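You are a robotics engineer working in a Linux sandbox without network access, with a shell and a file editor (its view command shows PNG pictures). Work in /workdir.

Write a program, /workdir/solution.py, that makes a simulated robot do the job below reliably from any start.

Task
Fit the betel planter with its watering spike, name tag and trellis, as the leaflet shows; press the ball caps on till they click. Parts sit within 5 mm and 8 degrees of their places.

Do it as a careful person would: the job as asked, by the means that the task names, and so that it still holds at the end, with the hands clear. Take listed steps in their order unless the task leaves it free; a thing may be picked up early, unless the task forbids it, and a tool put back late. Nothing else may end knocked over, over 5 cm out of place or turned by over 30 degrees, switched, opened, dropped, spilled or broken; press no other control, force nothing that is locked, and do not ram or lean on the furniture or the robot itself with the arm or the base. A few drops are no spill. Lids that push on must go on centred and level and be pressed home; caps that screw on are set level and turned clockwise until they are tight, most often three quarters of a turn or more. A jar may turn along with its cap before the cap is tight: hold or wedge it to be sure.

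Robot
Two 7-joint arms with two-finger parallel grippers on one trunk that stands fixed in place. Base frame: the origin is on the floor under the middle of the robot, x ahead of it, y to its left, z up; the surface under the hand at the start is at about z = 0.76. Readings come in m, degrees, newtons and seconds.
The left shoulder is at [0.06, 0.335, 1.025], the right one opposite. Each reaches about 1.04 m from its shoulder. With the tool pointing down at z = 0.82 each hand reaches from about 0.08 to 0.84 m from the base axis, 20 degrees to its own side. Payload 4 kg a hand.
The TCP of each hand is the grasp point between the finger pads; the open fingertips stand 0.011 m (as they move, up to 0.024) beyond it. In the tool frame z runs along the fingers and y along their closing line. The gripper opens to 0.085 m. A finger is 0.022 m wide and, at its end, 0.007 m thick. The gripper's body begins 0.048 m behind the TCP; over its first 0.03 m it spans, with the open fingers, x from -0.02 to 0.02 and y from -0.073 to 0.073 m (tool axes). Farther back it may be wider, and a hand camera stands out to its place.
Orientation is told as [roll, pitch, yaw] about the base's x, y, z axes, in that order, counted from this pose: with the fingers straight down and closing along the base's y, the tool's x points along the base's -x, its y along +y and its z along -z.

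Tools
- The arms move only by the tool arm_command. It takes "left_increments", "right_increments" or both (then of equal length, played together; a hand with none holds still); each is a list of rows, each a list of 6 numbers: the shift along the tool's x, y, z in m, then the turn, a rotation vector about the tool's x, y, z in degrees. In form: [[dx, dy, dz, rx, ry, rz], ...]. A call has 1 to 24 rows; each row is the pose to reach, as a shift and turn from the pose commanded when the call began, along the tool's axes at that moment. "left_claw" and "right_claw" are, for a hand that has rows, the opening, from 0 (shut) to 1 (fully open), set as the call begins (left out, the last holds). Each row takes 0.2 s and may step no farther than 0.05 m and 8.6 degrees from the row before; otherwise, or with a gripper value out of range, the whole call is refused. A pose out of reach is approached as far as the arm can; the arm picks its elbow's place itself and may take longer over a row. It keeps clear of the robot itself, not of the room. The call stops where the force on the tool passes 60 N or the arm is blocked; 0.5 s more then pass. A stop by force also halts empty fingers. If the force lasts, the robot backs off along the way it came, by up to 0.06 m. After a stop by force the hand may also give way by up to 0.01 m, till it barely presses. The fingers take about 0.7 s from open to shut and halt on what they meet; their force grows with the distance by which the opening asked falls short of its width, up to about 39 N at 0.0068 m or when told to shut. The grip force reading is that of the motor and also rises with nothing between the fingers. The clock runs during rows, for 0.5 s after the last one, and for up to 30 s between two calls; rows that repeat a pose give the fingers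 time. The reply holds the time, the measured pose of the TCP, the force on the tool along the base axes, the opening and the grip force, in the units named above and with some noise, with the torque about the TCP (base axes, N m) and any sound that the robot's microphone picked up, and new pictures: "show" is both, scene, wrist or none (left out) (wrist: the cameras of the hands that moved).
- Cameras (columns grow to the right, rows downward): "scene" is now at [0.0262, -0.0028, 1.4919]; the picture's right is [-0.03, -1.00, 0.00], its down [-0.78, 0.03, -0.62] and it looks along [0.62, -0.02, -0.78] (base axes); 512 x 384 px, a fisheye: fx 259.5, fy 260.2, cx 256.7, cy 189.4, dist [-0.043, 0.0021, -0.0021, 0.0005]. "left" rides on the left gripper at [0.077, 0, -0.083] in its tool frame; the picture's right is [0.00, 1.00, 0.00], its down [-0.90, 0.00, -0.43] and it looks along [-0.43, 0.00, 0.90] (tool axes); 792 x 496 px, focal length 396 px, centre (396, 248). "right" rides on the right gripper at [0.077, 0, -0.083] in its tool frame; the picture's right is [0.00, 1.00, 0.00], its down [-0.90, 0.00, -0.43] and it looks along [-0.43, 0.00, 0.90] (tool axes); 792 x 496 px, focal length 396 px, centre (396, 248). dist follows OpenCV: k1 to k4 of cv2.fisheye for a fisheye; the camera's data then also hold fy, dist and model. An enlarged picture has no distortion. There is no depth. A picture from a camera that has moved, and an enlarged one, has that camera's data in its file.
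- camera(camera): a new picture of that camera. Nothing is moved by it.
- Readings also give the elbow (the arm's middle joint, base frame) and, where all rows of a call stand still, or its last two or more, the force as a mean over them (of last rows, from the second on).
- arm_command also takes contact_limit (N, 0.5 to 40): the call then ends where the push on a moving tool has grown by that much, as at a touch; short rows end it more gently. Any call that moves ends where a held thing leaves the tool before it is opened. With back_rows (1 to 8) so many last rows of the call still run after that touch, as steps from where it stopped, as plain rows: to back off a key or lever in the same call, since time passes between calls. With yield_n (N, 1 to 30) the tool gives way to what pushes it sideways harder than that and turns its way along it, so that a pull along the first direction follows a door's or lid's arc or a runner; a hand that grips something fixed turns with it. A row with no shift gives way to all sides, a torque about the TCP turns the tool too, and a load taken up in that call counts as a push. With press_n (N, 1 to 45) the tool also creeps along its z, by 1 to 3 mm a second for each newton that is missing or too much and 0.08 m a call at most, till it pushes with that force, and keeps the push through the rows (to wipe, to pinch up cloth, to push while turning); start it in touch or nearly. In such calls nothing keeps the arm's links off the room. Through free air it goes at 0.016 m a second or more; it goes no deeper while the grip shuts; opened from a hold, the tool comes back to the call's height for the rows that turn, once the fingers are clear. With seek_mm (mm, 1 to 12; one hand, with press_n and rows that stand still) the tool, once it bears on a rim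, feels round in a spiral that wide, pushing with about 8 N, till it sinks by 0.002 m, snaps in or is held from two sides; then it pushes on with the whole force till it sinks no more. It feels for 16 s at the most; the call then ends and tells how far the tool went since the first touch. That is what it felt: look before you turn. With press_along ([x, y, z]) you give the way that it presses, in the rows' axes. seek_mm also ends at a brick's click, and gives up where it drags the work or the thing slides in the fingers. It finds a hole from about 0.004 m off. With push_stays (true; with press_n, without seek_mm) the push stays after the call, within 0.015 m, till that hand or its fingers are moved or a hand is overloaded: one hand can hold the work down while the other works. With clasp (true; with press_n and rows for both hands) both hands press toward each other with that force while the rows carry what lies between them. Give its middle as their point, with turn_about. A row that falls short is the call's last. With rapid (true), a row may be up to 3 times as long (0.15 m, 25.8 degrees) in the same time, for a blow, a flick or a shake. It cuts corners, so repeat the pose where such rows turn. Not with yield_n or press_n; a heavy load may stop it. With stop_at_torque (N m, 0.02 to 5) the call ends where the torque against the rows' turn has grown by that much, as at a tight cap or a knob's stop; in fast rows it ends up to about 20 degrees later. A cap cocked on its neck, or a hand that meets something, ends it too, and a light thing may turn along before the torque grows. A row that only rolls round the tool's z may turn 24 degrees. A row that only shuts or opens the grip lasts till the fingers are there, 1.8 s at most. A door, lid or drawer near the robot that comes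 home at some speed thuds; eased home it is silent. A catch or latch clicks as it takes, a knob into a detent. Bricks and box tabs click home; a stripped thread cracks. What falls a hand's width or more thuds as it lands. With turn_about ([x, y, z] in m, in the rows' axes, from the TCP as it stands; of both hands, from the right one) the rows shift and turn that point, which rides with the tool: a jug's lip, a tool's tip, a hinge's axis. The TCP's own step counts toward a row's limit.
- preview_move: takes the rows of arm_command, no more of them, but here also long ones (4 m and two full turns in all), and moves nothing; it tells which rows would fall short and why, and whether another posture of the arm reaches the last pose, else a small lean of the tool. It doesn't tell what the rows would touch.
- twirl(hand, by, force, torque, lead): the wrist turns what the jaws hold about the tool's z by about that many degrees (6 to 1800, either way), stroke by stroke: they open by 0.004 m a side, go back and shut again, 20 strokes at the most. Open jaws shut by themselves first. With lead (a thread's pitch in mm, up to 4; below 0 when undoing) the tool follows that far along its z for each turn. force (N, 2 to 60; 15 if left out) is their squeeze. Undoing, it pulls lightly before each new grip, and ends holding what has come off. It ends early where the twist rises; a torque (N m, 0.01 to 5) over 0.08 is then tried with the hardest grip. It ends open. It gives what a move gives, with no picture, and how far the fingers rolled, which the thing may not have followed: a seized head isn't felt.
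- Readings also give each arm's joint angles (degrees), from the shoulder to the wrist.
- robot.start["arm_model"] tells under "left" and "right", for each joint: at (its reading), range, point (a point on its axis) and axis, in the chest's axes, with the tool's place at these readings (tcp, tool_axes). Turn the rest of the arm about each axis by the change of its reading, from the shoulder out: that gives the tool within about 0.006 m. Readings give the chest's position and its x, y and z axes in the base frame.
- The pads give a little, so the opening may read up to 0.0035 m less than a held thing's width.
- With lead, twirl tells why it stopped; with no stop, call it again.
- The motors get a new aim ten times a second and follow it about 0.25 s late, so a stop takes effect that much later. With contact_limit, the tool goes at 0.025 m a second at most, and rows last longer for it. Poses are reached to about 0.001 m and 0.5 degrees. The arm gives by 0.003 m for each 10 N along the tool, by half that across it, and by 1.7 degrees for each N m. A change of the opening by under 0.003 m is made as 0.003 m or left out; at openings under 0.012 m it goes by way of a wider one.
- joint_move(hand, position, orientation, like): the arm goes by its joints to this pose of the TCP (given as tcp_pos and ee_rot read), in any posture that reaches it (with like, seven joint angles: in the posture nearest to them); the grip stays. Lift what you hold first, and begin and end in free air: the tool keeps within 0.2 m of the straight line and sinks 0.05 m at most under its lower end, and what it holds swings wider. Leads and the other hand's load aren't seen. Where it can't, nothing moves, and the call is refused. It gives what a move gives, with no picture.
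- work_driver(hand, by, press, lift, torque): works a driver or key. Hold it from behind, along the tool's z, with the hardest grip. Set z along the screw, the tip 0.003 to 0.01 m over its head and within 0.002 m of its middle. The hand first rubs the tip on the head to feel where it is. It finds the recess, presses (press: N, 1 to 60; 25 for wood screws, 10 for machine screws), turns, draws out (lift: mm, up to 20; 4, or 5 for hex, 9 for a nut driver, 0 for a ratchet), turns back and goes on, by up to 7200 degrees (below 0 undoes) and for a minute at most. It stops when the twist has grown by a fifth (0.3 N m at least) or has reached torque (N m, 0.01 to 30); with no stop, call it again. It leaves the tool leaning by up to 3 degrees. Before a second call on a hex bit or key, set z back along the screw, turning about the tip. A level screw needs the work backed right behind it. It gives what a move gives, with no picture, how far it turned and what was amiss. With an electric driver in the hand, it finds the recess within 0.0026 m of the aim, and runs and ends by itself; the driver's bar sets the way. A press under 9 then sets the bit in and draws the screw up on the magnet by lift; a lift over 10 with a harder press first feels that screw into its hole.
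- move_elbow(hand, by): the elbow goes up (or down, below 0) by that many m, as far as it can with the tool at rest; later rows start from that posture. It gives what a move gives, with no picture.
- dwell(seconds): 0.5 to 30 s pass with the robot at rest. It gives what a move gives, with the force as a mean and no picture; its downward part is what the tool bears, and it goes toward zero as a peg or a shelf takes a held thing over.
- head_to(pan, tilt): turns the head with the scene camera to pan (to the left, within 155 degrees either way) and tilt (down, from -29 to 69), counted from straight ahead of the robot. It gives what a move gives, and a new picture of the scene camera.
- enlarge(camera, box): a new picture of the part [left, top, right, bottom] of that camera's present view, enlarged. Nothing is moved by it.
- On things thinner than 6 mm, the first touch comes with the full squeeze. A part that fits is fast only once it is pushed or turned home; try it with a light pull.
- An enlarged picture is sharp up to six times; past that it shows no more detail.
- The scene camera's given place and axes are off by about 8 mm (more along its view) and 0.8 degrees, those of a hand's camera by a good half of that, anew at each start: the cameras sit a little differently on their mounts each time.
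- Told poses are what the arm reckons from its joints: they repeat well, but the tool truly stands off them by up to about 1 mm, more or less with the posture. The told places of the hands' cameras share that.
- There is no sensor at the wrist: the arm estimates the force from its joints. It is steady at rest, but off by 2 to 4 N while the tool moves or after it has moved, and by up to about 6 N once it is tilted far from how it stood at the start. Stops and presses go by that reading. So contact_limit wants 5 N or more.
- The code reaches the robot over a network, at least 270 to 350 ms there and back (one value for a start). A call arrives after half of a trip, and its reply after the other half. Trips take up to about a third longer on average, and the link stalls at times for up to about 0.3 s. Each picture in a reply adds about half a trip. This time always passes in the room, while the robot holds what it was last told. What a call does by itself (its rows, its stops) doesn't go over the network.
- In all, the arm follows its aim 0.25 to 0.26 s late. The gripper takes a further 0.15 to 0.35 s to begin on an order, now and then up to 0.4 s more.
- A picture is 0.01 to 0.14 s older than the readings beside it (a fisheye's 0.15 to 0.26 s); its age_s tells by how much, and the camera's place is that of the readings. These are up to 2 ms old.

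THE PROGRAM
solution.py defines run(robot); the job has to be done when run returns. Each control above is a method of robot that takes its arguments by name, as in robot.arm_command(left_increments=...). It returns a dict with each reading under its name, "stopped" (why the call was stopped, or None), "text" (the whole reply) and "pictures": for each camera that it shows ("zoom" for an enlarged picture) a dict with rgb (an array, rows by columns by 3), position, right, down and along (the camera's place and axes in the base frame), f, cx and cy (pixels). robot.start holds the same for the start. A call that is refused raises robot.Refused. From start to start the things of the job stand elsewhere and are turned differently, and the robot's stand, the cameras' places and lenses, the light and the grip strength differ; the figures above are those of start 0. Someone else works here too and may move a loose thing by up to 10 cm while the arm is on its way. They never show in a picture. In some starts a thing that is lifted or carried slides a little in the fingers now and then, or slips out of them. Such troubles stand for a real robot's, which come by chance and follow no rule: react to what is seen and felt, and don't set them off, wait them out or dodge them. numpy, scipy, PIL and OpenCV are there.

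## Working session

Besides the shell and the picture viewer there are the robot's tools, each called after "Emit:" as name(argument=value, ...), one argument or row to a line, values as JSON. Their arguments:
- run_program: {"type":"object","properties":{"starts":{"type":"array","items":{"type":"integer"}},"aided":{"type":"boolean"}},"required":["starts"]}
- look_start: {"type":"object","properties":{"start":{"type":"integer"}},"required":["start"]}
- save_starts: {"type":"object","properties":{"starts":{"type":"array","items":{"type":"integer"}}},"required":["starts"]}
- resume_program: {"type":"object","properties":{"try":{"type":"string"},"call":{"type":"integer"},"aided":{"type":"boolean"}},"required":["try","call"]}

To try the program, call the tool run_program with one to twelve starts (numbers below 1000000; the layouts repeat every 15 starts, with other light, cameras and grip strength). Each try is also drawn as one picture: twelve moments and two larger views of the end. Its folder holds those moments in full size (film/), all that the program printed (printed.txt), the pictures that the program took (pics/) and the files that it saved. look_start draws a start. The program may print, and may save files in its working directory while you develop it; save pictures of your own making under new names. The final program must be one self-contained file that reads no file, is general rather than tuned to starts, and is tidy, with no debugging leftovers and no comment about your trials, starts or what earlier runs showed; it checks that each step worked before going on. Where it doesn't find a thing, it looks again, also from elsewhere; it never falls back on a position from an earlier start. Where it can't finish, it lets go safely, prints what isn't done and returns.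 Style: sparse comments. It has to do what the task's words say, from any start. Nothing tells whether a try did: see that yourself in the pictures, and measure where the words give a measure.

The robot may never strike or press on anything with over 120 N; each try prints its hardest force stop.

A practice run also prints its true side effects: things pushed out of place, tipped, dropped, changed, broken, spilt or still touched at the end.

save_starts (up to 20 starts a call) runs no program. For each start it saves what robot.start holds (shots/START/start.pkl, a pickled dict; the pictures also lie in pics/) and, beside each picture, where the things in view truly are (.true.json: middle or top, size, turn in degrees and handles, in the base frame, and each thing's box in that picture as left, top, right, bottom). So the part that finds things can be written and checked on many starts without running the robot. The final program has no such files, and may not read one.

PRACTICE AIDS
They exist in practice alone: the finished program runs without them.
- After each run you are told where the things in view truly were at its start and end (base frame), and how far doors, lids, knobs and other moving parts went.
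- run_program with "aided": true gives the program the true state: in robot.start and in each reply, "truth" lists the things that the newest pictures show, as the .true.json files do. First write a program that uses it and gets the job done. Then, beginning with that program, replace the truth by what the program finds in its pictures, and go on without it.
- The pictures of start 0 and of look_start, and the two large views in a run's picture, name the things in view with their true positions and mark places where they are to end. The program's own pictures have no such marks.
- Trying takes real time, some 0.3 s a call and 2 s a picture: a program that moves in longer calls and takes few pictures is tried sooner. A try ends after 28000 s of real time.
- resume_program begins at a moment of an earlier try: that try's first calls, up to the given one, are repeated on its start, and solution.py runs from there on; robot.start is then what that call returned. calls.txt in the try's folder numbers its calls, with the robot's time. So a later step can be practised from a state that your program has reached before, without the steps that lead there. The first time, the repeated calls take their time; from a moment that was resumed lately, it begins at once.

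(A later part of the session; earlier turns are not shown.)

```bash
cd /workdir && sed -n 178,305p src/e_job.py
```

```text
    def use(self, arm):
        if arm is not self.arm:
            self.park()
            self.arm = arm

    def tour(self, arm):
        self.use(arm)
        arm.jaws(FULLY_OPEN)
        side, views = arm.chain.side, []
        for x, y, z, heading, tilt in ((0.52, 0.47, 0.33, 70, 5), (0.62, 0.42, 0.33, 0, 25), (0.55, 0.28, 0.3, -15, 55),
                                       (0.62, 0.1, 0.33, 0, 25), (0.6, 0.2, 0.3, -80, 5)):
            goals = [hand_pose((x, y * side, self.world.table + z + up), heading * side, tilt) for up in (0, 0.07, 0.13)]
            if arm.visit(goals, np.arange(3)):
                views.append(arm.look())
        return views

    def survey(self):
        world, views = self.world, []
        for arm in self.arms:
            views += self.tour(arm)
            arm.camera.white = white_balance([view for view in views if view.camera is arm.camera])
        pairs = common_marks(views)
        world.table = calibrate([arm.camera for arm in self.arms], pairs, world.table)
        world.take_stock(views)
        for y in (0, 0.25, -0.25):
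            if 'planter' not in world.fixed:
                world.take_stock(self.look_at(np.array([0.68, y, world.table]), 0.45))
        if 'planter' not in world.fixed:
            raise Failed('the planter is not to be seen')
        planter = world.fixed['planter'].pose[:3, 3]
        leaflet = leaflet_pose(pairs, world.table, planter[0] + 0.12)
        if leaflet is None:
            leaflet = frame(planter + 0.16 * EX) @ spin(25, EY)
        log('leaflet', leaflet[:3, 3], leaflet[:3, 0])  #dev
        world.keep_out = {'leaflet': Thing('leaflet', leaflet),
                          'clutter': Thing('clutter', frame((max(leaflet[0, 3] + 0.12, 0.95), 0, world.table)))}

    def look_at(self, point, distance):
        """Pictures of a point from three sides."""
        arm, views = self.arm, []
        if not arm.hold and arm.gap < 0.04:
            arm.jaws(0.05)
        towards = np.arctan2(point[1] - 0.33 * arm.chain.side, point[0]) / DEG
        for heading, tilt in ((-30, 40), (0, 12), (30, 40)):
            goals, penalty = [], []
            for turned, tilted, farther in itertools.product((0, -25, 25), (0, 15, 30), (0, 0.08, 0.16)):
                hand = hand_pose(point, towards + heading + turned, tilt + tilted)
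                camera = hand @ arm.camera.on_hand
                goals.append(shifted(hand, point - camera[:3, 3] - (distance + farther) * camera[:3, 2]))
                penalty.append(abs(turned) / 25 + tilted / 15 + farther / 0.08)
            if arm.visit(goals, np.array(penalty)):
                views.append(arm.look())
        return views

    def sights(self, marks, hover, q):
        """For each (thing, point), a pose left and one right of hover from which the camera sees it well."""
        arm, side, chosen = self.arm, hover[:3, 1], []
        shifts = np.array([s * side + ahead * cross(side, UP) + up * UP for s in (-0.035, 0.035)
                           for ahead in np.arange(-0.12, 0.13, 0.04) for up in (0, 0.04)])
        way = np.stack([shifted(np.tile(hover, (len(shifts), 1, 1)), shifts * s) for s in (1, 0.8, 0.6, 0.4, 0.2)], 1)
        room = self.world.room(way, arm.balls)
        postures, spare = arm.chain.solve(way[:, 0], np.tile(q, (len(way), 1)), 12, 0.2)
        usable = np.flatnonzero((room.min(1) > 2 * MM) & (room[:, 0] > 6 * MM) & (spare > 3))
        for thing, point in marks:
            worth = np.zeros(len(shifts))
            for i in usable:
                P = arm.view_from(way[i, 0]).outline(thing, self.world.solids, [GREEN] if arm.hold else None)[0]
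                worth[i] = (norm(P - point) < 0.022).sum() / (1 + (norm(shifts[i]) / (0.14 if arm.hold else 0.07)) ** 2)
            for half in np.split(np.arange(len(shifts)), 2):
                if worth[half].max() > 3:
                    chosen.append(half[worth[half].argmax()])
        log('sights', *[(shifts[i] / MM).round() for i in chosen])  #dev
        return [(way[i, 0], postures[i]) for i in dict.fromkeys(chosen)] or [(hover, q)]

    def look_round(self, marks, hover, q):
        """Goes toward hover and takes pictures of the marks from beside it."""
        arm, views = self.arm, []
        for pose, posture in self.sights(marks, hover, arm.posture(hover, q)):
            if views:
                arm.move(hover, pose)
            else:
                arm.travel(pose, posture)
            views.append(self.look_held() if arm.hold else arm.look())
        return views

    def look_held(self):
        """A picture, from which the part's pose in the hand is renewed."""
        if not self.holding():
            raise Failed('the part slipped out')
        hold, view = self.arm.hold, self.arm.look()
        view.held = []

        def fitted(grip, *stages):
            part = Thing(hold.kind, view.hand @ grip)
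            supports = [fit(part, [view], self.world.solids, slack, view.hand[:3, :3], reach * MM) for slack, reach in stages]
            return supports[-1], inv(view.hand) @ part.pose

        support, hold.grip = fitted(hold.anchor, ((0.25, 1.5, 0.25, 1, 0.25, 1), 3))
        log('in hand', support, (hold.grip - hold.anchor)[:3, 3] / MM, rotvec(hold.grip[:3, :3] @ hold.anchor[:3, :3].T) / DEG)  #dev
        if support < 0.72:
            pads, down = offset(z=12), -view.hand[2, :3]
            slid = [fitted(frame(down * sunk) @ pads @ spin(tipped, EY) @ inv(pads) @ hold.anchor,
                           ((3, 1.5, 3, 1, 4, 1), 6), ((0.5, 0.5, 0.5, 0.5, 0.5, 0.5), 2))
                    for tipped in (0, -10, 10, -22, 22) for sunk in (0, 7 * MM)]
            best, grip = max(slid, key=lambda s: s[0] - angle(s[1], hold.anchor) / 200)
            if best > max(support + 0.08, 0.4):
                log('SLID', best, (grip - hold.anchor)[:3, 3] / MM, rotvec(grip[:3, :3] @ hold.anchor[:3, :3].T) / DEG)  #dev
                hold.grip = hold.anchor = grip
        view.held = [hold.part(view.hand)]
        shot(view, view.held, self.world.solids, 'held')  #dev
        return view

    def check(self, seat, views):
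        """Looks for the part at its seat; True if it sits there. One that is hung up there counts as loose."""
        world, found = self.world, []
        world.mounted = [part for part in world.mounted if part is not seat.part]
        for high in np.arange(0, seat.depth + 5 * MM, 9 * MM):
            part = Thing(seat.kind, shifted(seat.pose, UP * high))
            fit(part, views, world.solids, (2, 2, 3, 2, 2, 2))
            found.append((fit(part, views, world.solids, (1, 1, 1, 1, 1, 1), reach=2 * MM) - high * 2, part))
        support, part = max(found, key=lambda f: f[0])
        high, aside = seat.misfit(part.pose)
        log('SEATED', seat.kind, support, high / MM, aside / MM)  #dev
        for view in views: shot(view, [part], world.solids, 'seated')  #dev
        if support > 0.4 and abs(high) < 4 * MM and aside < 4 * MM:
            seat.part.pose = seat.pose
            world.mounted.append(seat.part)
```

```bash
cd /workdir && cat src/a_geometry.py src/b_shapes.py
```

```text
"""Fits the betel planter with its spike, tag and trellis, guided by the two hand cameras."""
import collections
import contextlib
import functools
import itertools

import cv2
import numpy as np
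from scipy.optimize import least_squares
from scipy.sparse.csgraph import dijkstra
from scipy.spatial.transform import Rotation

MM = 0.001
DEG = np.pi / 180
EX, EY, UP = np.eye(3)
FINGERS_DOWN = np.diag([-1.0, 1.0, -1.0])


class Failed(Exception):
    """A step that did not work out."""


class NoWay(Failed):
    """A place that the arm cannot get to."""


# ---------------------------------------------------------------- geometry

def norm(v):
    return np.sqrt(np.einsum('...i,...i', v, v))


def cross(a, b):
    return a[..., [1, 2, 0]] * b[..., [2, 0, 1]] - a[..., [2, 0, 1]] * b[..., [1, 2, 0]]


def unit(v):
    v = np.asarray(v, float)
    return v / np.maximum(norm(v), 1e-12)[..., None]


def turn(vector):
    return Rotation.from_rotvec(vector).as_matrix()


def rotvec(R):
    return Rotation.from_matrix(R).as_rotvec()


def frame(p=(0, 0, 0), R=np.eye(3)):
    T = np.eye(4)
    T[:3, :3], T[:3, 3] = R, p
    return T


def spin(degrees, axis=UP):
    return frame(R=turn(axis * degrees * DEG))


def offset(x=0.0, y=0.0, z=0.0):
    return frame(np.array([x, y, z]) * MM)


def inv(T):
    return frame(-T[:3, :3].T @ T[:3, 3], T[:3, :3].T)


def apply(T, P):
    return np.asarray(P, float) @ T[:3, :3].T + T[:3, 3]


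def shifted(T, d):
    T = np.array(T)
    T[..., :3, 3] += d
    return T


def angle(A, B):
    return norm(rotvec(A[:3, :3].T @ B[:3, :3])) / DEG


def hand_pose(p, heading, tilt):
    """Fingers down, then swung up by tilt toward heading; above zero tilt the camera is on top."""
    return frame(p) @ spin(heading + 180) @ spin(tilt, EY) @ frame(R=FINGERS_DOWN)


# ---------------------------------------------------------------- the things

GREEN, BAMBOO, YELLOW, CLAY, WOOD, HOLE, OTHER = range(7)


class Shape:
    """Upright frusta, each (colour, z0, z1, size at z0, size at z1, x, y) in mm.

    A size is a radius or the half sides of a rectangle. An opening is a thin piece of colour HOLE.
    """

    def __init__(self, *pieces):
        pieces = [p + (0, 0)[len(p) - 5:] for p in pieces]
        self.colour = np.array([p[0] for p in pieces])
        self.round = np.array([np.isscalar(p[3]) for p in pieces])
        self.z = np.array([p[1:3] for p in pieces]) * MM
        self.size = np.array([[np.broadcast_to(s, 2) for s in p[3:5]] for p in pieces]) * MM
        self.xy = np.array([p[5:] for p in pieces]) * MM
        self.slope = (self.size[:, 1] - self.size[:, 0]) / np.diff(self.z)
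        self.corners, self.faces = (np.array(a) for a in zip(*map(self._polytope, range(len(pieces)))))
        points = self.corners.reshape(-1, 3)
        self.centre = (points.min(0) + points.max(0)) / 2
        self.radius = norm(points - self.centre).max()

    def _polytope(self, i):
        a = np.arange(24) * 15 * DEG if self.round[i] else np.repeat(np.arange(4), 6) * 90 * DEG
        out = np.c_[np.cos(a), np.sin(a)]
        rim = out if self.round[i] else out + out[:, ::-1] * [-1, 1]
        corners = np.vstack([np.c_[self.xy[i] + rim * s, np.full(24, z)] for s, z in zip(self.size[i], self.z[i])])
        slope = out ** 2 @ self.slope[i]
        sides = np.c_[out, -slope, out @ self.xy[i] + out ** 2 @ self.size[i, 0] - slope * self.z[i, 0]]
        faces = np.vstack([sides, [0, 0, -1, -self.z[i, 0]], [0, 0, 1, self.z[i, 1]]])
        return corners, faces / norm(faces[:, :3])[:, None]

    def distance(self, P):
        z = P[:, 2, None]
        size = self.size[:, 0] + self.slope * (np.clip(z, *self.z.T) - self.z[:, 0])[..., None]
        d = np.abs(P[:, None, :2] - self.xy)
        d = np.array([np.where(self.round, norm(d), d[..., 0]) - size[..., 0],
                      np.where(self.round, -1.0, d[..., 1] - size[..., 1]),
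                      np.maximum(self.z[:, 0] - z, z - self.z[:, 1])])
        return (np.sqrt((np.maximum(d, 0) ** 2).sum(0)) + np.minimum(d.max(0), 0)).min(1)

    def cast(self, eye, rays, shrink):
        """Distance along each ray to the first piece, and its colour."""
        room = (self.faces[..., 3] - self.faces[..., :3] @ eye).astype('f4')[..., None] - shrink.astype('f4')
        rate = self.faces[..., :3].astype('f4') @ rays.T.astype('f4') + np.float32(1e-12)
        t = room / rate
        enter, leave = (t * (rate < 0)).max(1), np.where(rate > 0, t, np.inf).min(1)
        enter[enter >= leave] = np.inf
        return enter.min(0), self.colour[enter.argmin(0)]

    @functools.cache
    def samples(self, step):
        """Points and tangents on the rims and corners, and the (piece, height) of points for round pieces' limbs."""
        def shares(length, least, most):
            n = int(np.clip(length / step, least, most))
            return (np.arange(n) + 0.5) / n

        points, tangents, limbs = [], [], []
        for i, corners in enumerate(self.corners):
            if self.round[i]:
                limbs += [(i, s * np.ptp(self.z[i])) for s in shares(np.ptp(self.z[i]), 1, 24)]
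                for r, z in zip(self.size[i, :, 0], self.z[i]):
                    a = 2 * np.pi * shares(2 * np.pi * r, 8, 48)
                    points.append(np.c_[self.xy[i] + r * np.c_[np.cos(a), np.sin(a)], np.full(len(a), z)])
                    tangents.append(np.c_[-np.sin(a), np.cos(a), 0 * a])
            else:
                low, high = corners[::6].reshape(2, 4, 3)
                for a, b in zip([*low, *high, *low], [*np.roll(low, 1, 0), *np.roll(high, 1, 0), *high]):
                    points.append(a + np.outer(shares(norm(b - a), 1, 24), b - a))
                    tangents.append(np.tile(unit(b - a), (len(points[-1]), 1)))
        return np.vstack(points), np.vstack(tangents), np.array(limbs).reshape(-1, 2)

    def edges(self, eye, step):
        points, tangents, limbs = self.samples(step)
        i, height = np.tile(limbs[:, 0].astype(int), 2), np.tile(limbs[:, 1], 2)
        r, slope, to_eye = self.size[i, 0, 0], self.slope[i, 0], eye[:2] - self.xy[i]
        ratio = (r + slope * (eye[2] - self.z[i, 0])) / np.maximum(norm(to_eye), 1e-9)
        a = np.arctan2(to_eye[:, 1], to_eye[:, 0]) + np.arccos(ratio.clip(-1, 1)) * np.repeat([1, -1], len(limbs))
        out, seen = np.c_[np.cos(a), np.sin(a)], np.abs(ratio) < 1
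        return (np.vstack([points, np.c_[self.xy[i] + out * (r + slope * height)[:, None], self.z[i, 0] + height][seen]]),
                np.vstack([tangents, unit(np.c_[out * slope[:, None], np.ones(len(i))])[seen]]))


def rod(colour, z0, z1, size, x=0, y=0):
    return colour, z0, z1, size, size, x, y


def hole(z, size, x=0, y=0):
    return rod(HOLE, z - 0.05, z + 0.05, size, x, y)


def pin(z0, z1, x=0):
    return rod(GREEN, z0, z1 - 2, 4.5, x), (GREEN, z1 - 2, z1, 4.5, 3.5, x, 0)


SOCKET, SLOT, PEGS = (-36, -30), (34, -34), (-75, 75)
STAND_PEGS = (-85, 60), (0, 60), (-85, -30), (0, -30)
SHAPES = {
    'planter': Shape(
        (CLAY, 0, 74, (96, 51), (103, 57)), rod(OTHER, 74, 75, (98, 52)),
        *(rod(CLAY, 74, 82, (105, 4), 0, y) for y in (-56, 56)), *(rod(CLAY, 74, 82, (3.5, 52), x) for x in (-101.5, 101.5)),
        *(piece for x in PEGS for piece in (rod(GREEN, 75, 90, 9, x), *pin(90, 115, x))),
        rod(GREEN, 75, 80, 12.6, *SOCKET), hole(80, 8.6, *SOCKET),
        rod(GREEN, 75, 80.5, (9.5, 5.5), *SLOT), hole(80.5, (6.5, 2.5), *SLOT)),
    'plant': Shape(
        rod(OTHER, 75, 100, 4, 2, 22), rod(OTHER, 100, 152, (30, 12), -10, 14), rod(OTHER, 104, 168, (9, 7), 29, 13),
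        (OTHER, 152, 168, (26, 10.5), (20, 9), -4, 16), rod(OTHER, 168, 176, (22, 7.5), 7, 17),
        rod(OTHER, 176, 183, (16, 6), 4, 18.5), rod(OTHER, 183, 188, (6, 3), -1, 19)),
    'rack': Shape(
        rod(OTHER, 0, 8, (150, 110)), *(rod(WOOD, 8, 18, (4, 55), x, -40) for x in (-50, 50)),
        rod(WOOD, 8, 45, 14.7, -60, 65), hole(45, 8.7, -60, 65), rod(WOOD, 8, 38, (12.5, 8.3), 60, 65)),
    'stand': Shape(rod(OTHER, 0, 8, (150, 110)), *(rod(OTHER, 8, 30, 4.5, *xy) for xy in STAND_PEGS)),
    'leaflet': Shape(rod(OTHER, 0, 320, (30, 230), 25)),
    'clutter': Shape(rod(OTHER, 0, 230, (150, 800), 150)),
    'unknown': Shape(rod(OTHER, 0, 210, (400, 800), 400)),
    'spike': Shape((CLAY, 0, 11.5, 3.8, 7.8), rod(CLAY, 11.5, 32, 7.8), (CLAY, 32, 44, 7.8, 18), rod(CLAY, 44, 68, 18),
                   hole(68, 14.8)),
    'tag': Shape((YELLOW, 0, 8, (1.5, 2), (6, 2)), rod(YELLOW, 8, 52, (6, 2)), rod(YELLOW, 52, 78, (23, 2))),
    'long cane': Shape(rod(BAMBOO, 0, 110, 8.5), *pin(110, 143)),
    'short cane': Shape(rod(BAMBOO, 0, 70, 8.5), *pin(70, 89)),
    'rung': Shape(rod(BAMBOO, 0, 8, (95, 11)), *(hole(z, 5.4, x) for z in (0, 8) for x in PEGS)),
    'cap': Shape(rod(GREEN, 0, 12, 8.5), (GREEN, 12, 16, 8.5, 11.3), rod(GREEN, 16, 25.5, 11.3),
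                 (GREEN, 25.5, 31, 11.3, 4.5), hole(0, 5.2)),
}

# Per kind: its main colour, and the ways it can rest as (roll, tilt, the yaws to try).
LOOKS = {
    'planter': (CLAY, [(0, 0, range(0, 360, 8))]),
    'rack': (WOOD, [(0, 0, range(0, 360, 6))]),
    'spike': (CLAY, [(0, 0, [0]), (0, 73, range(0, 360, 20)), (0, 180, [0])]),
    'tag': (YELLOW, [(0, 0, range(0, 180, 12)), (90, 0, range(0, 360, 15))]),
    'long cane': (BAMBOO, [(0, 0, [0]), (0, 90, range(0, 360, 8))]),
    'short cane': (BAMBOO, [(0, 0, [0]), (0, 90, range(0, 360, 12))]),
    'rung': (BAMBOO, [(0, 0, range(0, 180, 6))]),
    'cap': (GREEN, [(0, 0, [0]), (0, 96, range(0, 360, 30)), (0, 80, []), (0, 141, range(0, 360, 45)), (0, 180, [0])]),
}


@functools.cache
def resting_axes(roll, tilt, yaw):
    return Rotation.from_euler('xyz', [roll, tilt, yaw], degrees=True).as_matrix()


def turns(kind):
    """The turns about its own upright axis that leave a part as it is."""
    return np.array([spin(a) for a in range(0, 360, 15 if SHAPES[kind].round.all() else 180)])


class Thing:
    def __init__(self, kind, pose, resting=False):
        self.kind, self.shape, self.pose, self.resting = kind, SHAPES[kind], pose, resting

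    @property
    def centre(self):
        return apply(self.pose, self.shape.centre)

    @property
    def surface(self):
        return apply(self.pose, self.shape.edges(EX, 8 * MM)[0])

    def turn_by(self, vector):
        self.pose = frame(self.centre, turn(vector)) @ frame(-self.centre) @ self.pose

    def settled(self):
        """A copy in the nearest of its resting attitudes."""
        thing = Thing(self.kind, self.pose, True)
        if self.shape.round.all():
            thing.pose = self.pose = self.pose @ spin(np.arctan2(-self.pose[2, 1], -self.pose[2, 0]) / DEG)
        ups = [thing.pose[:3, :3] @ resting_axes(roll, tilt, 0)[2] for roll, tilt, _ in LOOKS[self.kind][1]]
        thing.turn_by(cross(max(ups, key=lambda up: up[2]), UP))
        return thing


def cast(things, eye, rays, shrink):
    depth, colour = np.full(len(rays), np.inf), np.full(len(rays), OTHER)
    for thing in things:
        to = thing.centre - eye
        near = np.flatnonzero(to @ to - np.maximum(rays @ to, 0) ** 2 < thing.shape.radius ** 2)
        if len(near):
            R = thing.pose[:3, :3]
            t, c = thing.shape.cast((eye - thing.pose[:3, 3]) @ R, rays[near] @ R, shrink[near])
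            first = t < depth[near]
            depth[near[first]], colour[near[first]] = t[first], c[first]
    return depth, colour


def clearance(P, radius, things, table):
    """The free room round each ball; beyond 4 cm it is not told exactly."""
    room = P[..., 2] - table
    for thing in things:
        near = norm(P - thing.centre) - radius < thing.shape.radius + 0.04
        if near.any():
            room[near] = np.minimum(room[near], thing.shape.distance(apply(inv(thing.pose), P[near])))
    return room - radius


def finger_reach(gap):
    """How far the fingertips stand beyond the TCP."""
    return (np.sqrt(57.5 ** 2 - (gap / MM / 2 - 5.7) ** 2) - 33) * MM


def finger_balls(gap):
    """Both fingers and their linkage as balls (x, y, z, radius) in the tool frame."""
    y, z, swing = gap / MM / 2, finger_reach(gap) / MM, 0.68 - 0.8 * gap / 0.085
    heel, knuckle = np.array([y + 25.5, z - 51]), np.array([30.6 + 31.7 * np.cos(swing), 31.7 * np.sin(swing) - 83.5])
    pivot, root = np.array([y + 7.5, z - 44.5]), np.array([13.2, -77.5])
    balls = [(x, y + 3.5, z - back, 3.5) for x in (-8, -2.7, 2.7, 8) for back in (3, 9, 15, 21, 27, 33)]
    balls += [(x, y + out, z - back, r) for x in (-6, 6) for out, back, r in ((8, 22, 5), (10, 33, 7), (17, 43, 8))]
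    balls += [(x, *(heel + (knuckle - heel) * s), 9) for x in (-6, 6) for s in (0, 0.33, 0.67, 1)]
    balls += [(x, *(pivot + (root - pivot) * s), 7) for x in (-12, 0, 12) for s in (0, 0.3, 0.6)]
    balls = np.array(balls) * MM
    return np.vstack([balls, balls * [1, -1, 1, 1]])


def hand_balls(*gaps):
    """The fingers at these openings, the palm, the wrist, and the camera with its housing."""
    body = ([(0, y, -85, 24) for y in (-35, 35)] + [(0, 0, -100, 38), (0, 0, -125, 42)]
            + [(0, 0, -z, 50) for z in (165, 210, 255)] + [(-42, 0, -z, 28) for z in (92, 122)]
            + [(80, y, -85, 29) for y in (-8, 8)] + [(50, 0, -105, 22)] + [(56, y, -140, 35) for y in (-24, 24)])
    return np.vstack([*map(finger_balls, gaps), np.array(body) * MM])
```

```bash
cd /workdir && cat src/c_vision.py
```

```text
# ---------------------------------------------------------------- vision

# Per colour: hue, its tolerance, and the saturations between which it becomes certain.
COLOURS = np.array([(133, 24, 0.15, 0.3), (39.5, 5.5, 0.18, 0.33), (47.5, 5, 0.3, 0.5),
                    (14, 6, 0.22, 0.42), (31, 5, 0.18, 0.33)], 'f4')


def likeness(hsv, colour):
    hue, width, pale, sure = np.moveaxis(COLOURS[colour], -1, 0)
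    off = np.square((hsv[..., 0] - hue) / width)
    return ((hsv[..., 1] - pale) / (sure - pale)).clip(0, 1) * (hsv[..., 2] / 12 - 1).clip(0, 1) / (1 + off * off * off)


def told_pose(picture):
    axes = np.stack([picture['right'], picture['down'], picture['along']], 1)
    return frame(picture['position'], Rotation.from_matrix(axes).as_matrix())


class Camera:
    """A hand camera: its told place on the hand, its error on the mount and its colour cast."""

    def __init__(self, picture, hand):
        self.on_hand, self.mount, self.white = inv(hand) @ told_pose(picture), np.eye(4), np.ones(3, 'f4')
        self.lens = {key: picture[key] for key in ('rgb', 'f', 'cx', 'cy')}


class View:
    """A hand camera's picture, or without one, what it would see from that pose of the hand."""

    def __init__(self, camera, hand, gap, picture=None):
        lens = picture or camera.lens
        self.camera, self.hand, self.rgb, self.f = camera, hand, np.asarray(lens['rgb']), lens['f']
        self.middle, self.size = np.array([lens['cx'], lens['cy']]) - 0.5, np.array(self.rgb.shape[1::-1])
        balls = finger_balls(gap)
        self.fingers, self.held = np.c_[apply(hand, balls[:, :3]), balls[:, 3]], []

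    @property
    def pose(self):
        return self.hand @ self.camera.on_hand @ self.camera.mount

    @property
    def eye(self):
        return self.pose[:3, 3]

    def image(self):
        return cv2.GaussianBlur(self.rgb.astype('f4') / self.camera.white, (0, 0), 0.7)

    def project(self, P):
        pose = self.pose
        c = (P - pose[:3, 3]) @ pose[:3, :3]
        return self.middle + self.f * c[..., :2] / np.maximum(c[..., 2:], MM)

    def rays(self, pixels):
        pose = self.pose
        return (pixels - self.middle) / self.f @ pose[:3, :2].T + pose[:3, 2]

    def hit(self, pixels, z):
        """Where the pixels' rays meet the level z."""
        rays, eye = self.rays(pixels), self.eye
        return eye + rays * ((z - eye[2]) / np.minimum(rays[..., 2], -1e-3))[..., None]

    def shows(self, P):
        eye, pixels = self.eye, self.project(P)
        to = self.fingers[:, :3] - eye
        along = unit(P - eye) @ to.T
        hidden = (along ** 2 > norm(to) ** 2 - self.fingers[:, 3] ** 2) & (along < norm(P - eye)[:, None])
        return ((pixels > 3) & (pixels < self.size - 4)).all(1) & ~hidden.any(1)

    def paint(self, thing, scale):
        """The thing's pieces as (colour, polygon), farthest first."""
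        shape = thing.shape
        order = np.argsort(-np.abs(shape.z.mean(1) - apply(inv(thing.pose), self.eye)[2]))
        corners = (self.project(apply(thing.pose, shape.corners)).clip(-2000, 3000) + 0.5) * scale - 0.5
        return [(int(shape.colour[i]), cv2.convexHull(corners[i].round().astype('i4'))[:, 0])
                for i in order if shape.colour[i] != HOLE]

    def outline(self, thing, others, only=None):
        """The thing's visible edges: points, directions across them, and the colours behind and ahead."""
        eye = self.eye
        pixel = norm(thing.centre - eye) / self.f
        P, tangent = thing.shape.edges(apply(inv(thing.pose), eye), round(3 * pixel / MM + 0.5) * MM)
        P = apply(thing.pose, P)
        across = cross(tangent @ thing.pose[:3, :3].T, unit(P - eye))
        keep = self.shows(P) & (norm(across) > 0.15)
        P, across = P[keep], unit(across[keep])
        beside = across * max(1.2 * pixel, 0.5 * MM)
        world = [thing] + [other for other in others + self.held if other is not thing]
        depth, colours = cast(world, eye, unit(np.vstack([P, P - beside, P + beside]) - eye),
                              np.repeat([0.2 * MM, 0, 0], len(P)))
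        colours = colours.reshape(3, -1)[1:].T
        own = np.isin(colours, only or thing.shape.colour) & (colours < HOLE)
        keep = (depth[:len(P)] > norm(P - eye) - 0.5 * MM) & (colours[:, 0] != colours[:, 1]) & own.any(1)
        return P[keep], across[keep], colours[keep]

    def edge_evidence(self, P, across, colours, reach):
        """Offsets across each edge, and at each of them its sharpness and the expected change of colour."""
        pixels = self.project(P)
        step = (self.project(P + across * MM) - pixels) / MM
        offsets = np.maximum(0.5 / norm(step), reach / 20)[:, None] * np.arange(-24, 25)
        at = (pixels[:, None] + offsets[..., None] * step[:, None]).astype('f4')
        strip = cv2.remap(self.image, at, None, cv2.INTER_LINEAR, borderMode=cv2.BORDER_REPLICATE)
        hsv, colours = cv2.cvtColor(strip, cv2.COLOR_RGB2HSV), colours.T[..., None]
        behind, ahead = likeness(hsv, np.minimum(colours, WOOD)) * (colours < HOLE)
        darker = np.log((hsv[:, :-8, 2] + 3) / (hsv[:, 8:, 2] + 3)) * ((colours[1] == HOLE) * 1.5 - (colours[0] == HOLE) * 1.5)
        own = np.maximum(behind[:, :-8], ahead[:, 8:])
        change = np.max([behind[:, :-8] - behind[:, 8:], ahead[:, 8:] - ahead[:, :-8], own * darker], 0).clip(0, 1)
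        slope = norm(strip[:, 5:-3] - strip[:, 3:-5]) * own * (0.15 + change)
        return offsets[:, 4:-4], slope / (slope.max(1, keepdims=True) + 6), change


def fit(thing, views, others, slack, axes=np.eye(3), reach=5 * MM, only=None):
    """Moves the thing onto its edges in the views; slack is its freedom in mm and degrees along axes.

    Returns the share of its outline that the pictures bear out.
    """
    slack, moved = np.repeat([MM, DEG], 3) * slack, np.zeros(6)
    for span in (reach, reach * 0.5, reach * 0.25):
        centre, rows, seeing = thing.centre, [], []
        for view in views:
            P, across, colours = view.outline(thing, others, only)
            if len(P):
                seeing.append(view)
                rows.append((np.c_[across @ axes, cross(P - centre, across) @ axes], norm(P - view.eye) / view.f,
                             *view.edge_evidence(P, across, colours, span)))
        if sum(len(r[0]) for r in rows) < 10:
            return 0.0
        J, pixel, offsets, evidence, change = (np.concatenate(a) for a in zip(*rows))
        views, step, each, noise = seeing, np.zeros(6), np.arange(len(J)), 0.6 * pixel + 0.3 * MM
        for width in span * np.array([1, 0.7, 0.5, 0.35, 0.25]):
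            width = np.maximum(width, noise)
            off = (offsets - (J @ step)[:, None]) / width[:, None]
            best = (evidence * np.exp(-off ** 2 / 2)).argmax(1).clip(1, offsets.shape[1] - 2)
            a, b, c = (evidence[each, best + k] for k in (-1, 0, 1))
            peak = ((a - c) / np.minimum(2 * (a - 2 * b + c), -1e-6)).clip(-1, 1)
            found = offsets[each, best] + peak * (offsets[:, 1] - offsets[:, 0])
            weight = b / (1 + ((found - J @ step) / width) ** 2) ** 2 / noise ** 2
            step = np.linalg.solve(J.T * weight @ J + np.diag(slack ** -2), J.T * weight @ found - moved / slack ** 2)
        moved += step
        thing.turn_by(axes @ step[3:])
        thing.pose = shifted(thing.pose, axes @ step[:3])
    borne_out = np.minimum(2 * change[each, best], 1) * np.exp(-((found - J @ step) / noise) ** 2 / 2)
    return borne_out.sum() / (len(J) + 10)


def guesses(kind, view, others, levels, within):
    """Scored resting poses that match the colours which the other things leave unexplained."""
    shape, (main, rests) = SHAPES[kind], LOOKS[kind]
    scale = min(1.0, max(view.eye[2] - levels[0], 0.05) / view.f / (0.8 * MM + shape.radius / 45))
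    hsv = cv2.cvtColor(cv2.resize(view.image, None, fx=scale, fy=scale, interpolation=cv2.INTER_AREA), cv2.COLOR_RGB2HSV)
    like = {colour: likeness(hsv, colour) for colour in set(shape.colour) - {HOLE, OTHER}}
    explained = np.zeros(hsv.shape[:2], 'u1')
    for other in others:
        if main in other.shape.colour:
            for colour, polygon in view.paint(other, scale):
                if colour == main:
                    cv2.fillConvexPoly(explained, polygon, 1)
    like[main][cv2.dilate(explained, np.ones((3, 3))) > 0] *= 0.4
    _, _, stats, middles = cv2.connectedComponentsWithStats((like[main] > 0.55).astype('u1'))
    pixels, found = (middles + 0.5) / scale - 0.5, []
    least = 300 if kind == 'planter' else 15
    blobs = [b for b in 1 + np.argsort(-stats[1:, 4]) if stats[b, 4] > least and within(view.hit(pixels[b], levels[0]))]
    for blob, level, (roll, tilt, yaws) in itertools.product(blobs[:6], levels, rests):
        z = level - ((shape.corners - shape.centre) @ resting_axes(roll, tilt, 0)[2]).min()
        spot, scored = view.hit(pixels[blob], z), []
        for R in (resting_axes(roll, tilt, yaw) for yaw in yaws):
            score, shift = match(view.paint(Thing(kind, frame(spot - R @ shape.centre, R)), scale), like, stats[blob])
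            scored.append((score, frame(view.hit(pixels[blob] + shift / scale, z) - R @ shape.centre, R)))
        found += [s for i, s in enumerate(scored) if s[0] >= max(0.15, scored[i - 1][0], scored[(i + 1) % len(scored)][0])]
    return found


def match(polygons, like, blob):
    """Slides painted polygons over a blob; returns the best score and its shift."""
    points = np.vstack([p for _, p in polygons])
    corner, size = points.min(0) - 3, np.ptp(points, axis=0) + 7
    if size.max() > 400:
        return 0.0, np.zeros(2)
    stencil = np.full(size[::-1], OTHER, 'u1')
    for colour, polygon in polygons:
        cv2.fillConvexPoly(stencil, polygon - corner, colour)
    play = np.minimum(np.abs(blob[2:4] - size) // 2 + size // 6 + 2, 60)
    window, score = tuple(int(n) for n in size + 2 * play), 0
    for colour, seen in like.items():
        inside = (stencil == colour).astype('f4')
        seen = cv2.warpAffine(seen, np.c_[np.eye(2), play - corner], window, flags=cv2.INTER_NEAREST)
        score = score + cv2.matchTemplate(seen, 2 * inside - 0.7 * cv2.dilate(inside, np.ones((7, 7))), cv2.TM_CCORR)
    _, best, _, at = cv2.minMaxLoc(score)
    return best / 1.3 / max((stencil != OTHER).sum(), 1), at - play


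def find(kind, views, others, table, levels, count, within):
    """Up to count things of this kind that the views show besides the others, the surest first."""
    downward = [view for view in views if view.pose[2, 2] < -0.87] or views
    poses = sorted((g for view in downward for g in guesses(kind, view, others, levels, within)), key=lambda g: -g[0])
    lean, tried, fitted = 0.1 if kind in ('planter', 'rack') else 8, [], []
    for _, pose in poses:
        thing = Thing(kind, pose)
        if len(tried) >= 6 + 6 * count or any(
                norm(thing.centre - t.centre) < 8 * MM and angle(pose, t.pose) < 25 for t in tried):
            continue
        tried.append(Thing(kind, pose))
        support = fit(thing, views, others, (10, 10, 6, lean, lean, 10), reach=9 * MM)
        if support > 0.25:
            support = fit(thing, views, others, (3, 3, 3, lean, lean, 5), reach=3 * MM)
            settled = thing.settled()
            at_rest = fit(settled, views, others, (3, 3, 3, 0.02, 0.02, 5), reach=3 * MM)
            if at_rest > support - 0.04:
                support, thing = at_rest, settled
        if support > 0.4 and -8 * MM < clearance(thing.surface, 0, [], table).min() and clearance(
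                thing.surface, 0, others, table).min() < 13 * MM:
            fitted.append((support, thing))
    things = []
    for support, thing in sorted(fitted, key=lambda f: -f[0]):
        if len(things) < count and clearance(thing.centre[None], 0, things, 0)[0] > 4 * MM:
            things.append(thing)
            thing.support = support  #dev
    find.debug = fitted  #dev
    return things


def white_balance(views):
    pixels = np.vstack([view.rgb[::4, ::4].reshape(-1, 3) for view in views]).astype('f4')
    pixels = pixels[(pixels.max(1) < 245) & (pixels.min(1) > 50)]
    return np.median(pixels / pixels[:, 1:2], 0)


def common_marks(views):
    """For each two views, the pixels at which they show the same spots."""
    sift, found, pairs = cv2.SIFT_create(1500, contrastThreshold=0.02), [], []
    for view in views:
        keys, marks = sift.detectAndCompute(cv2.cvtColor(view.rgb, cv2.COLOR_RGB2GRAY), None)
        if len(keys) > 20:
            found.append((view, np.array([k.pt for k in keys]) - 0.25, marks))
    for (a, pixels_a, marks_a), (b, pixels_b, marks_b) in itertools.combinations(found, 2):
        matches = np.array([(m.queryIdx, m.trainIdx) for m, n in cv2.BFMatcher().knnMatch(marks_a, marks_b, k=2)
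                            if m.distance < 0.8 * n.distance], int).reshape(-1, 2)
        pairs.append((a, pixels_a[matches[:, 0]], b, pixels_b[matches[:, 1]]))
    return pairs


def calibrate(cameras, pairs, table):
    """Fits the cameras' mounts and the table's height so that the cloth's pattern agrees in all views."""
    flat = []
    for a, u, b, v in pairs:
        close = np.flatnonzero(norm(a.hit(u, table) - b.hit(v, table)) < 0.03)
        if len(close) >= 15:
            close = close[::1 + len(close) // 80]
            flat.append((a, u[close], b, v[close]))

    def misfit(x):
        for camera, error in zip(cameras, x[1:].reshape(-1, 6)):
            camera.mount = frame(error[:3] * MM, turn(error[3:] * 0.1 * DEG))
        z = table + x[0] * MM
        return np.concatenate([(a.hit(u, z) - b.hit(v, z))[:, :2].ravel() / MM for a, u, b, v in flat] + [x / 20])

    x = np.zeros(1 + 6 * len(cameras))
    for scale in (4, 1, 0.5):
        x = least_squares(misfit, x, loss='cauchy', f_scale=scale, max_nfev=15).x
    log('calibration', x, np.median(np.abs(misfit(x))), len(flat))  #dev
    if np.median(np.abs(misfit(x))) > 2 or len(flat) < 6:
        raise Failed('the cameras do not agree on the table')
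    return table + x[0] * MM


def leaflet_pose(pairs, table, behind):
    """The plane through most of the raised marks beyond x = behind; None if there is none."""
    points = []
    for a, u, b, v in pairs:
        ray_a, ray_b, base = unit(a.rays(u)), unit(b.rays(v)), b.eye - a.eye
        n = cross(ray_a, ray_b)
        P = a.eye + ray_a * ((cross(base, ray_b) * n).sum(1) / (norm(n) ** 2 + 1e-9))[:, None]
        points.append(P[(np.abs(unit(n) @ base) < 2 * MM) & (norm(n) > 0.12) & (P[:, 2] > table + 0.02)
                        & (P[:, 2] < table + 0.3) & (P[:, 0] > behind) & (P[:, 0] < behind + 0.4)])
    P = np.vstack(points)
    best = P[:0], None
    for yaw, tilt in itertools.product(range(-30, 31, 2), range(0, 46, 3)):
        R = resting_axes(0, tilt, yaw)
        close = np.abs((P @ R[:, 0])[:, None] - P[::3] @ R[:, 0]) < 5 * MM
        if close.size and close.sum(0).max() > len(best[0]):
            best = P[close[:, close.sum(0).argmax()]], R
    P, R = best
    if len(P) < 30:
        return None
    middle = R @ np.percentile(P @ R, [3, 97], axis=0).mean(0)
    return frame(middle + R[:, 2] * (table - middle[2]) / R[2, 2], R)
```

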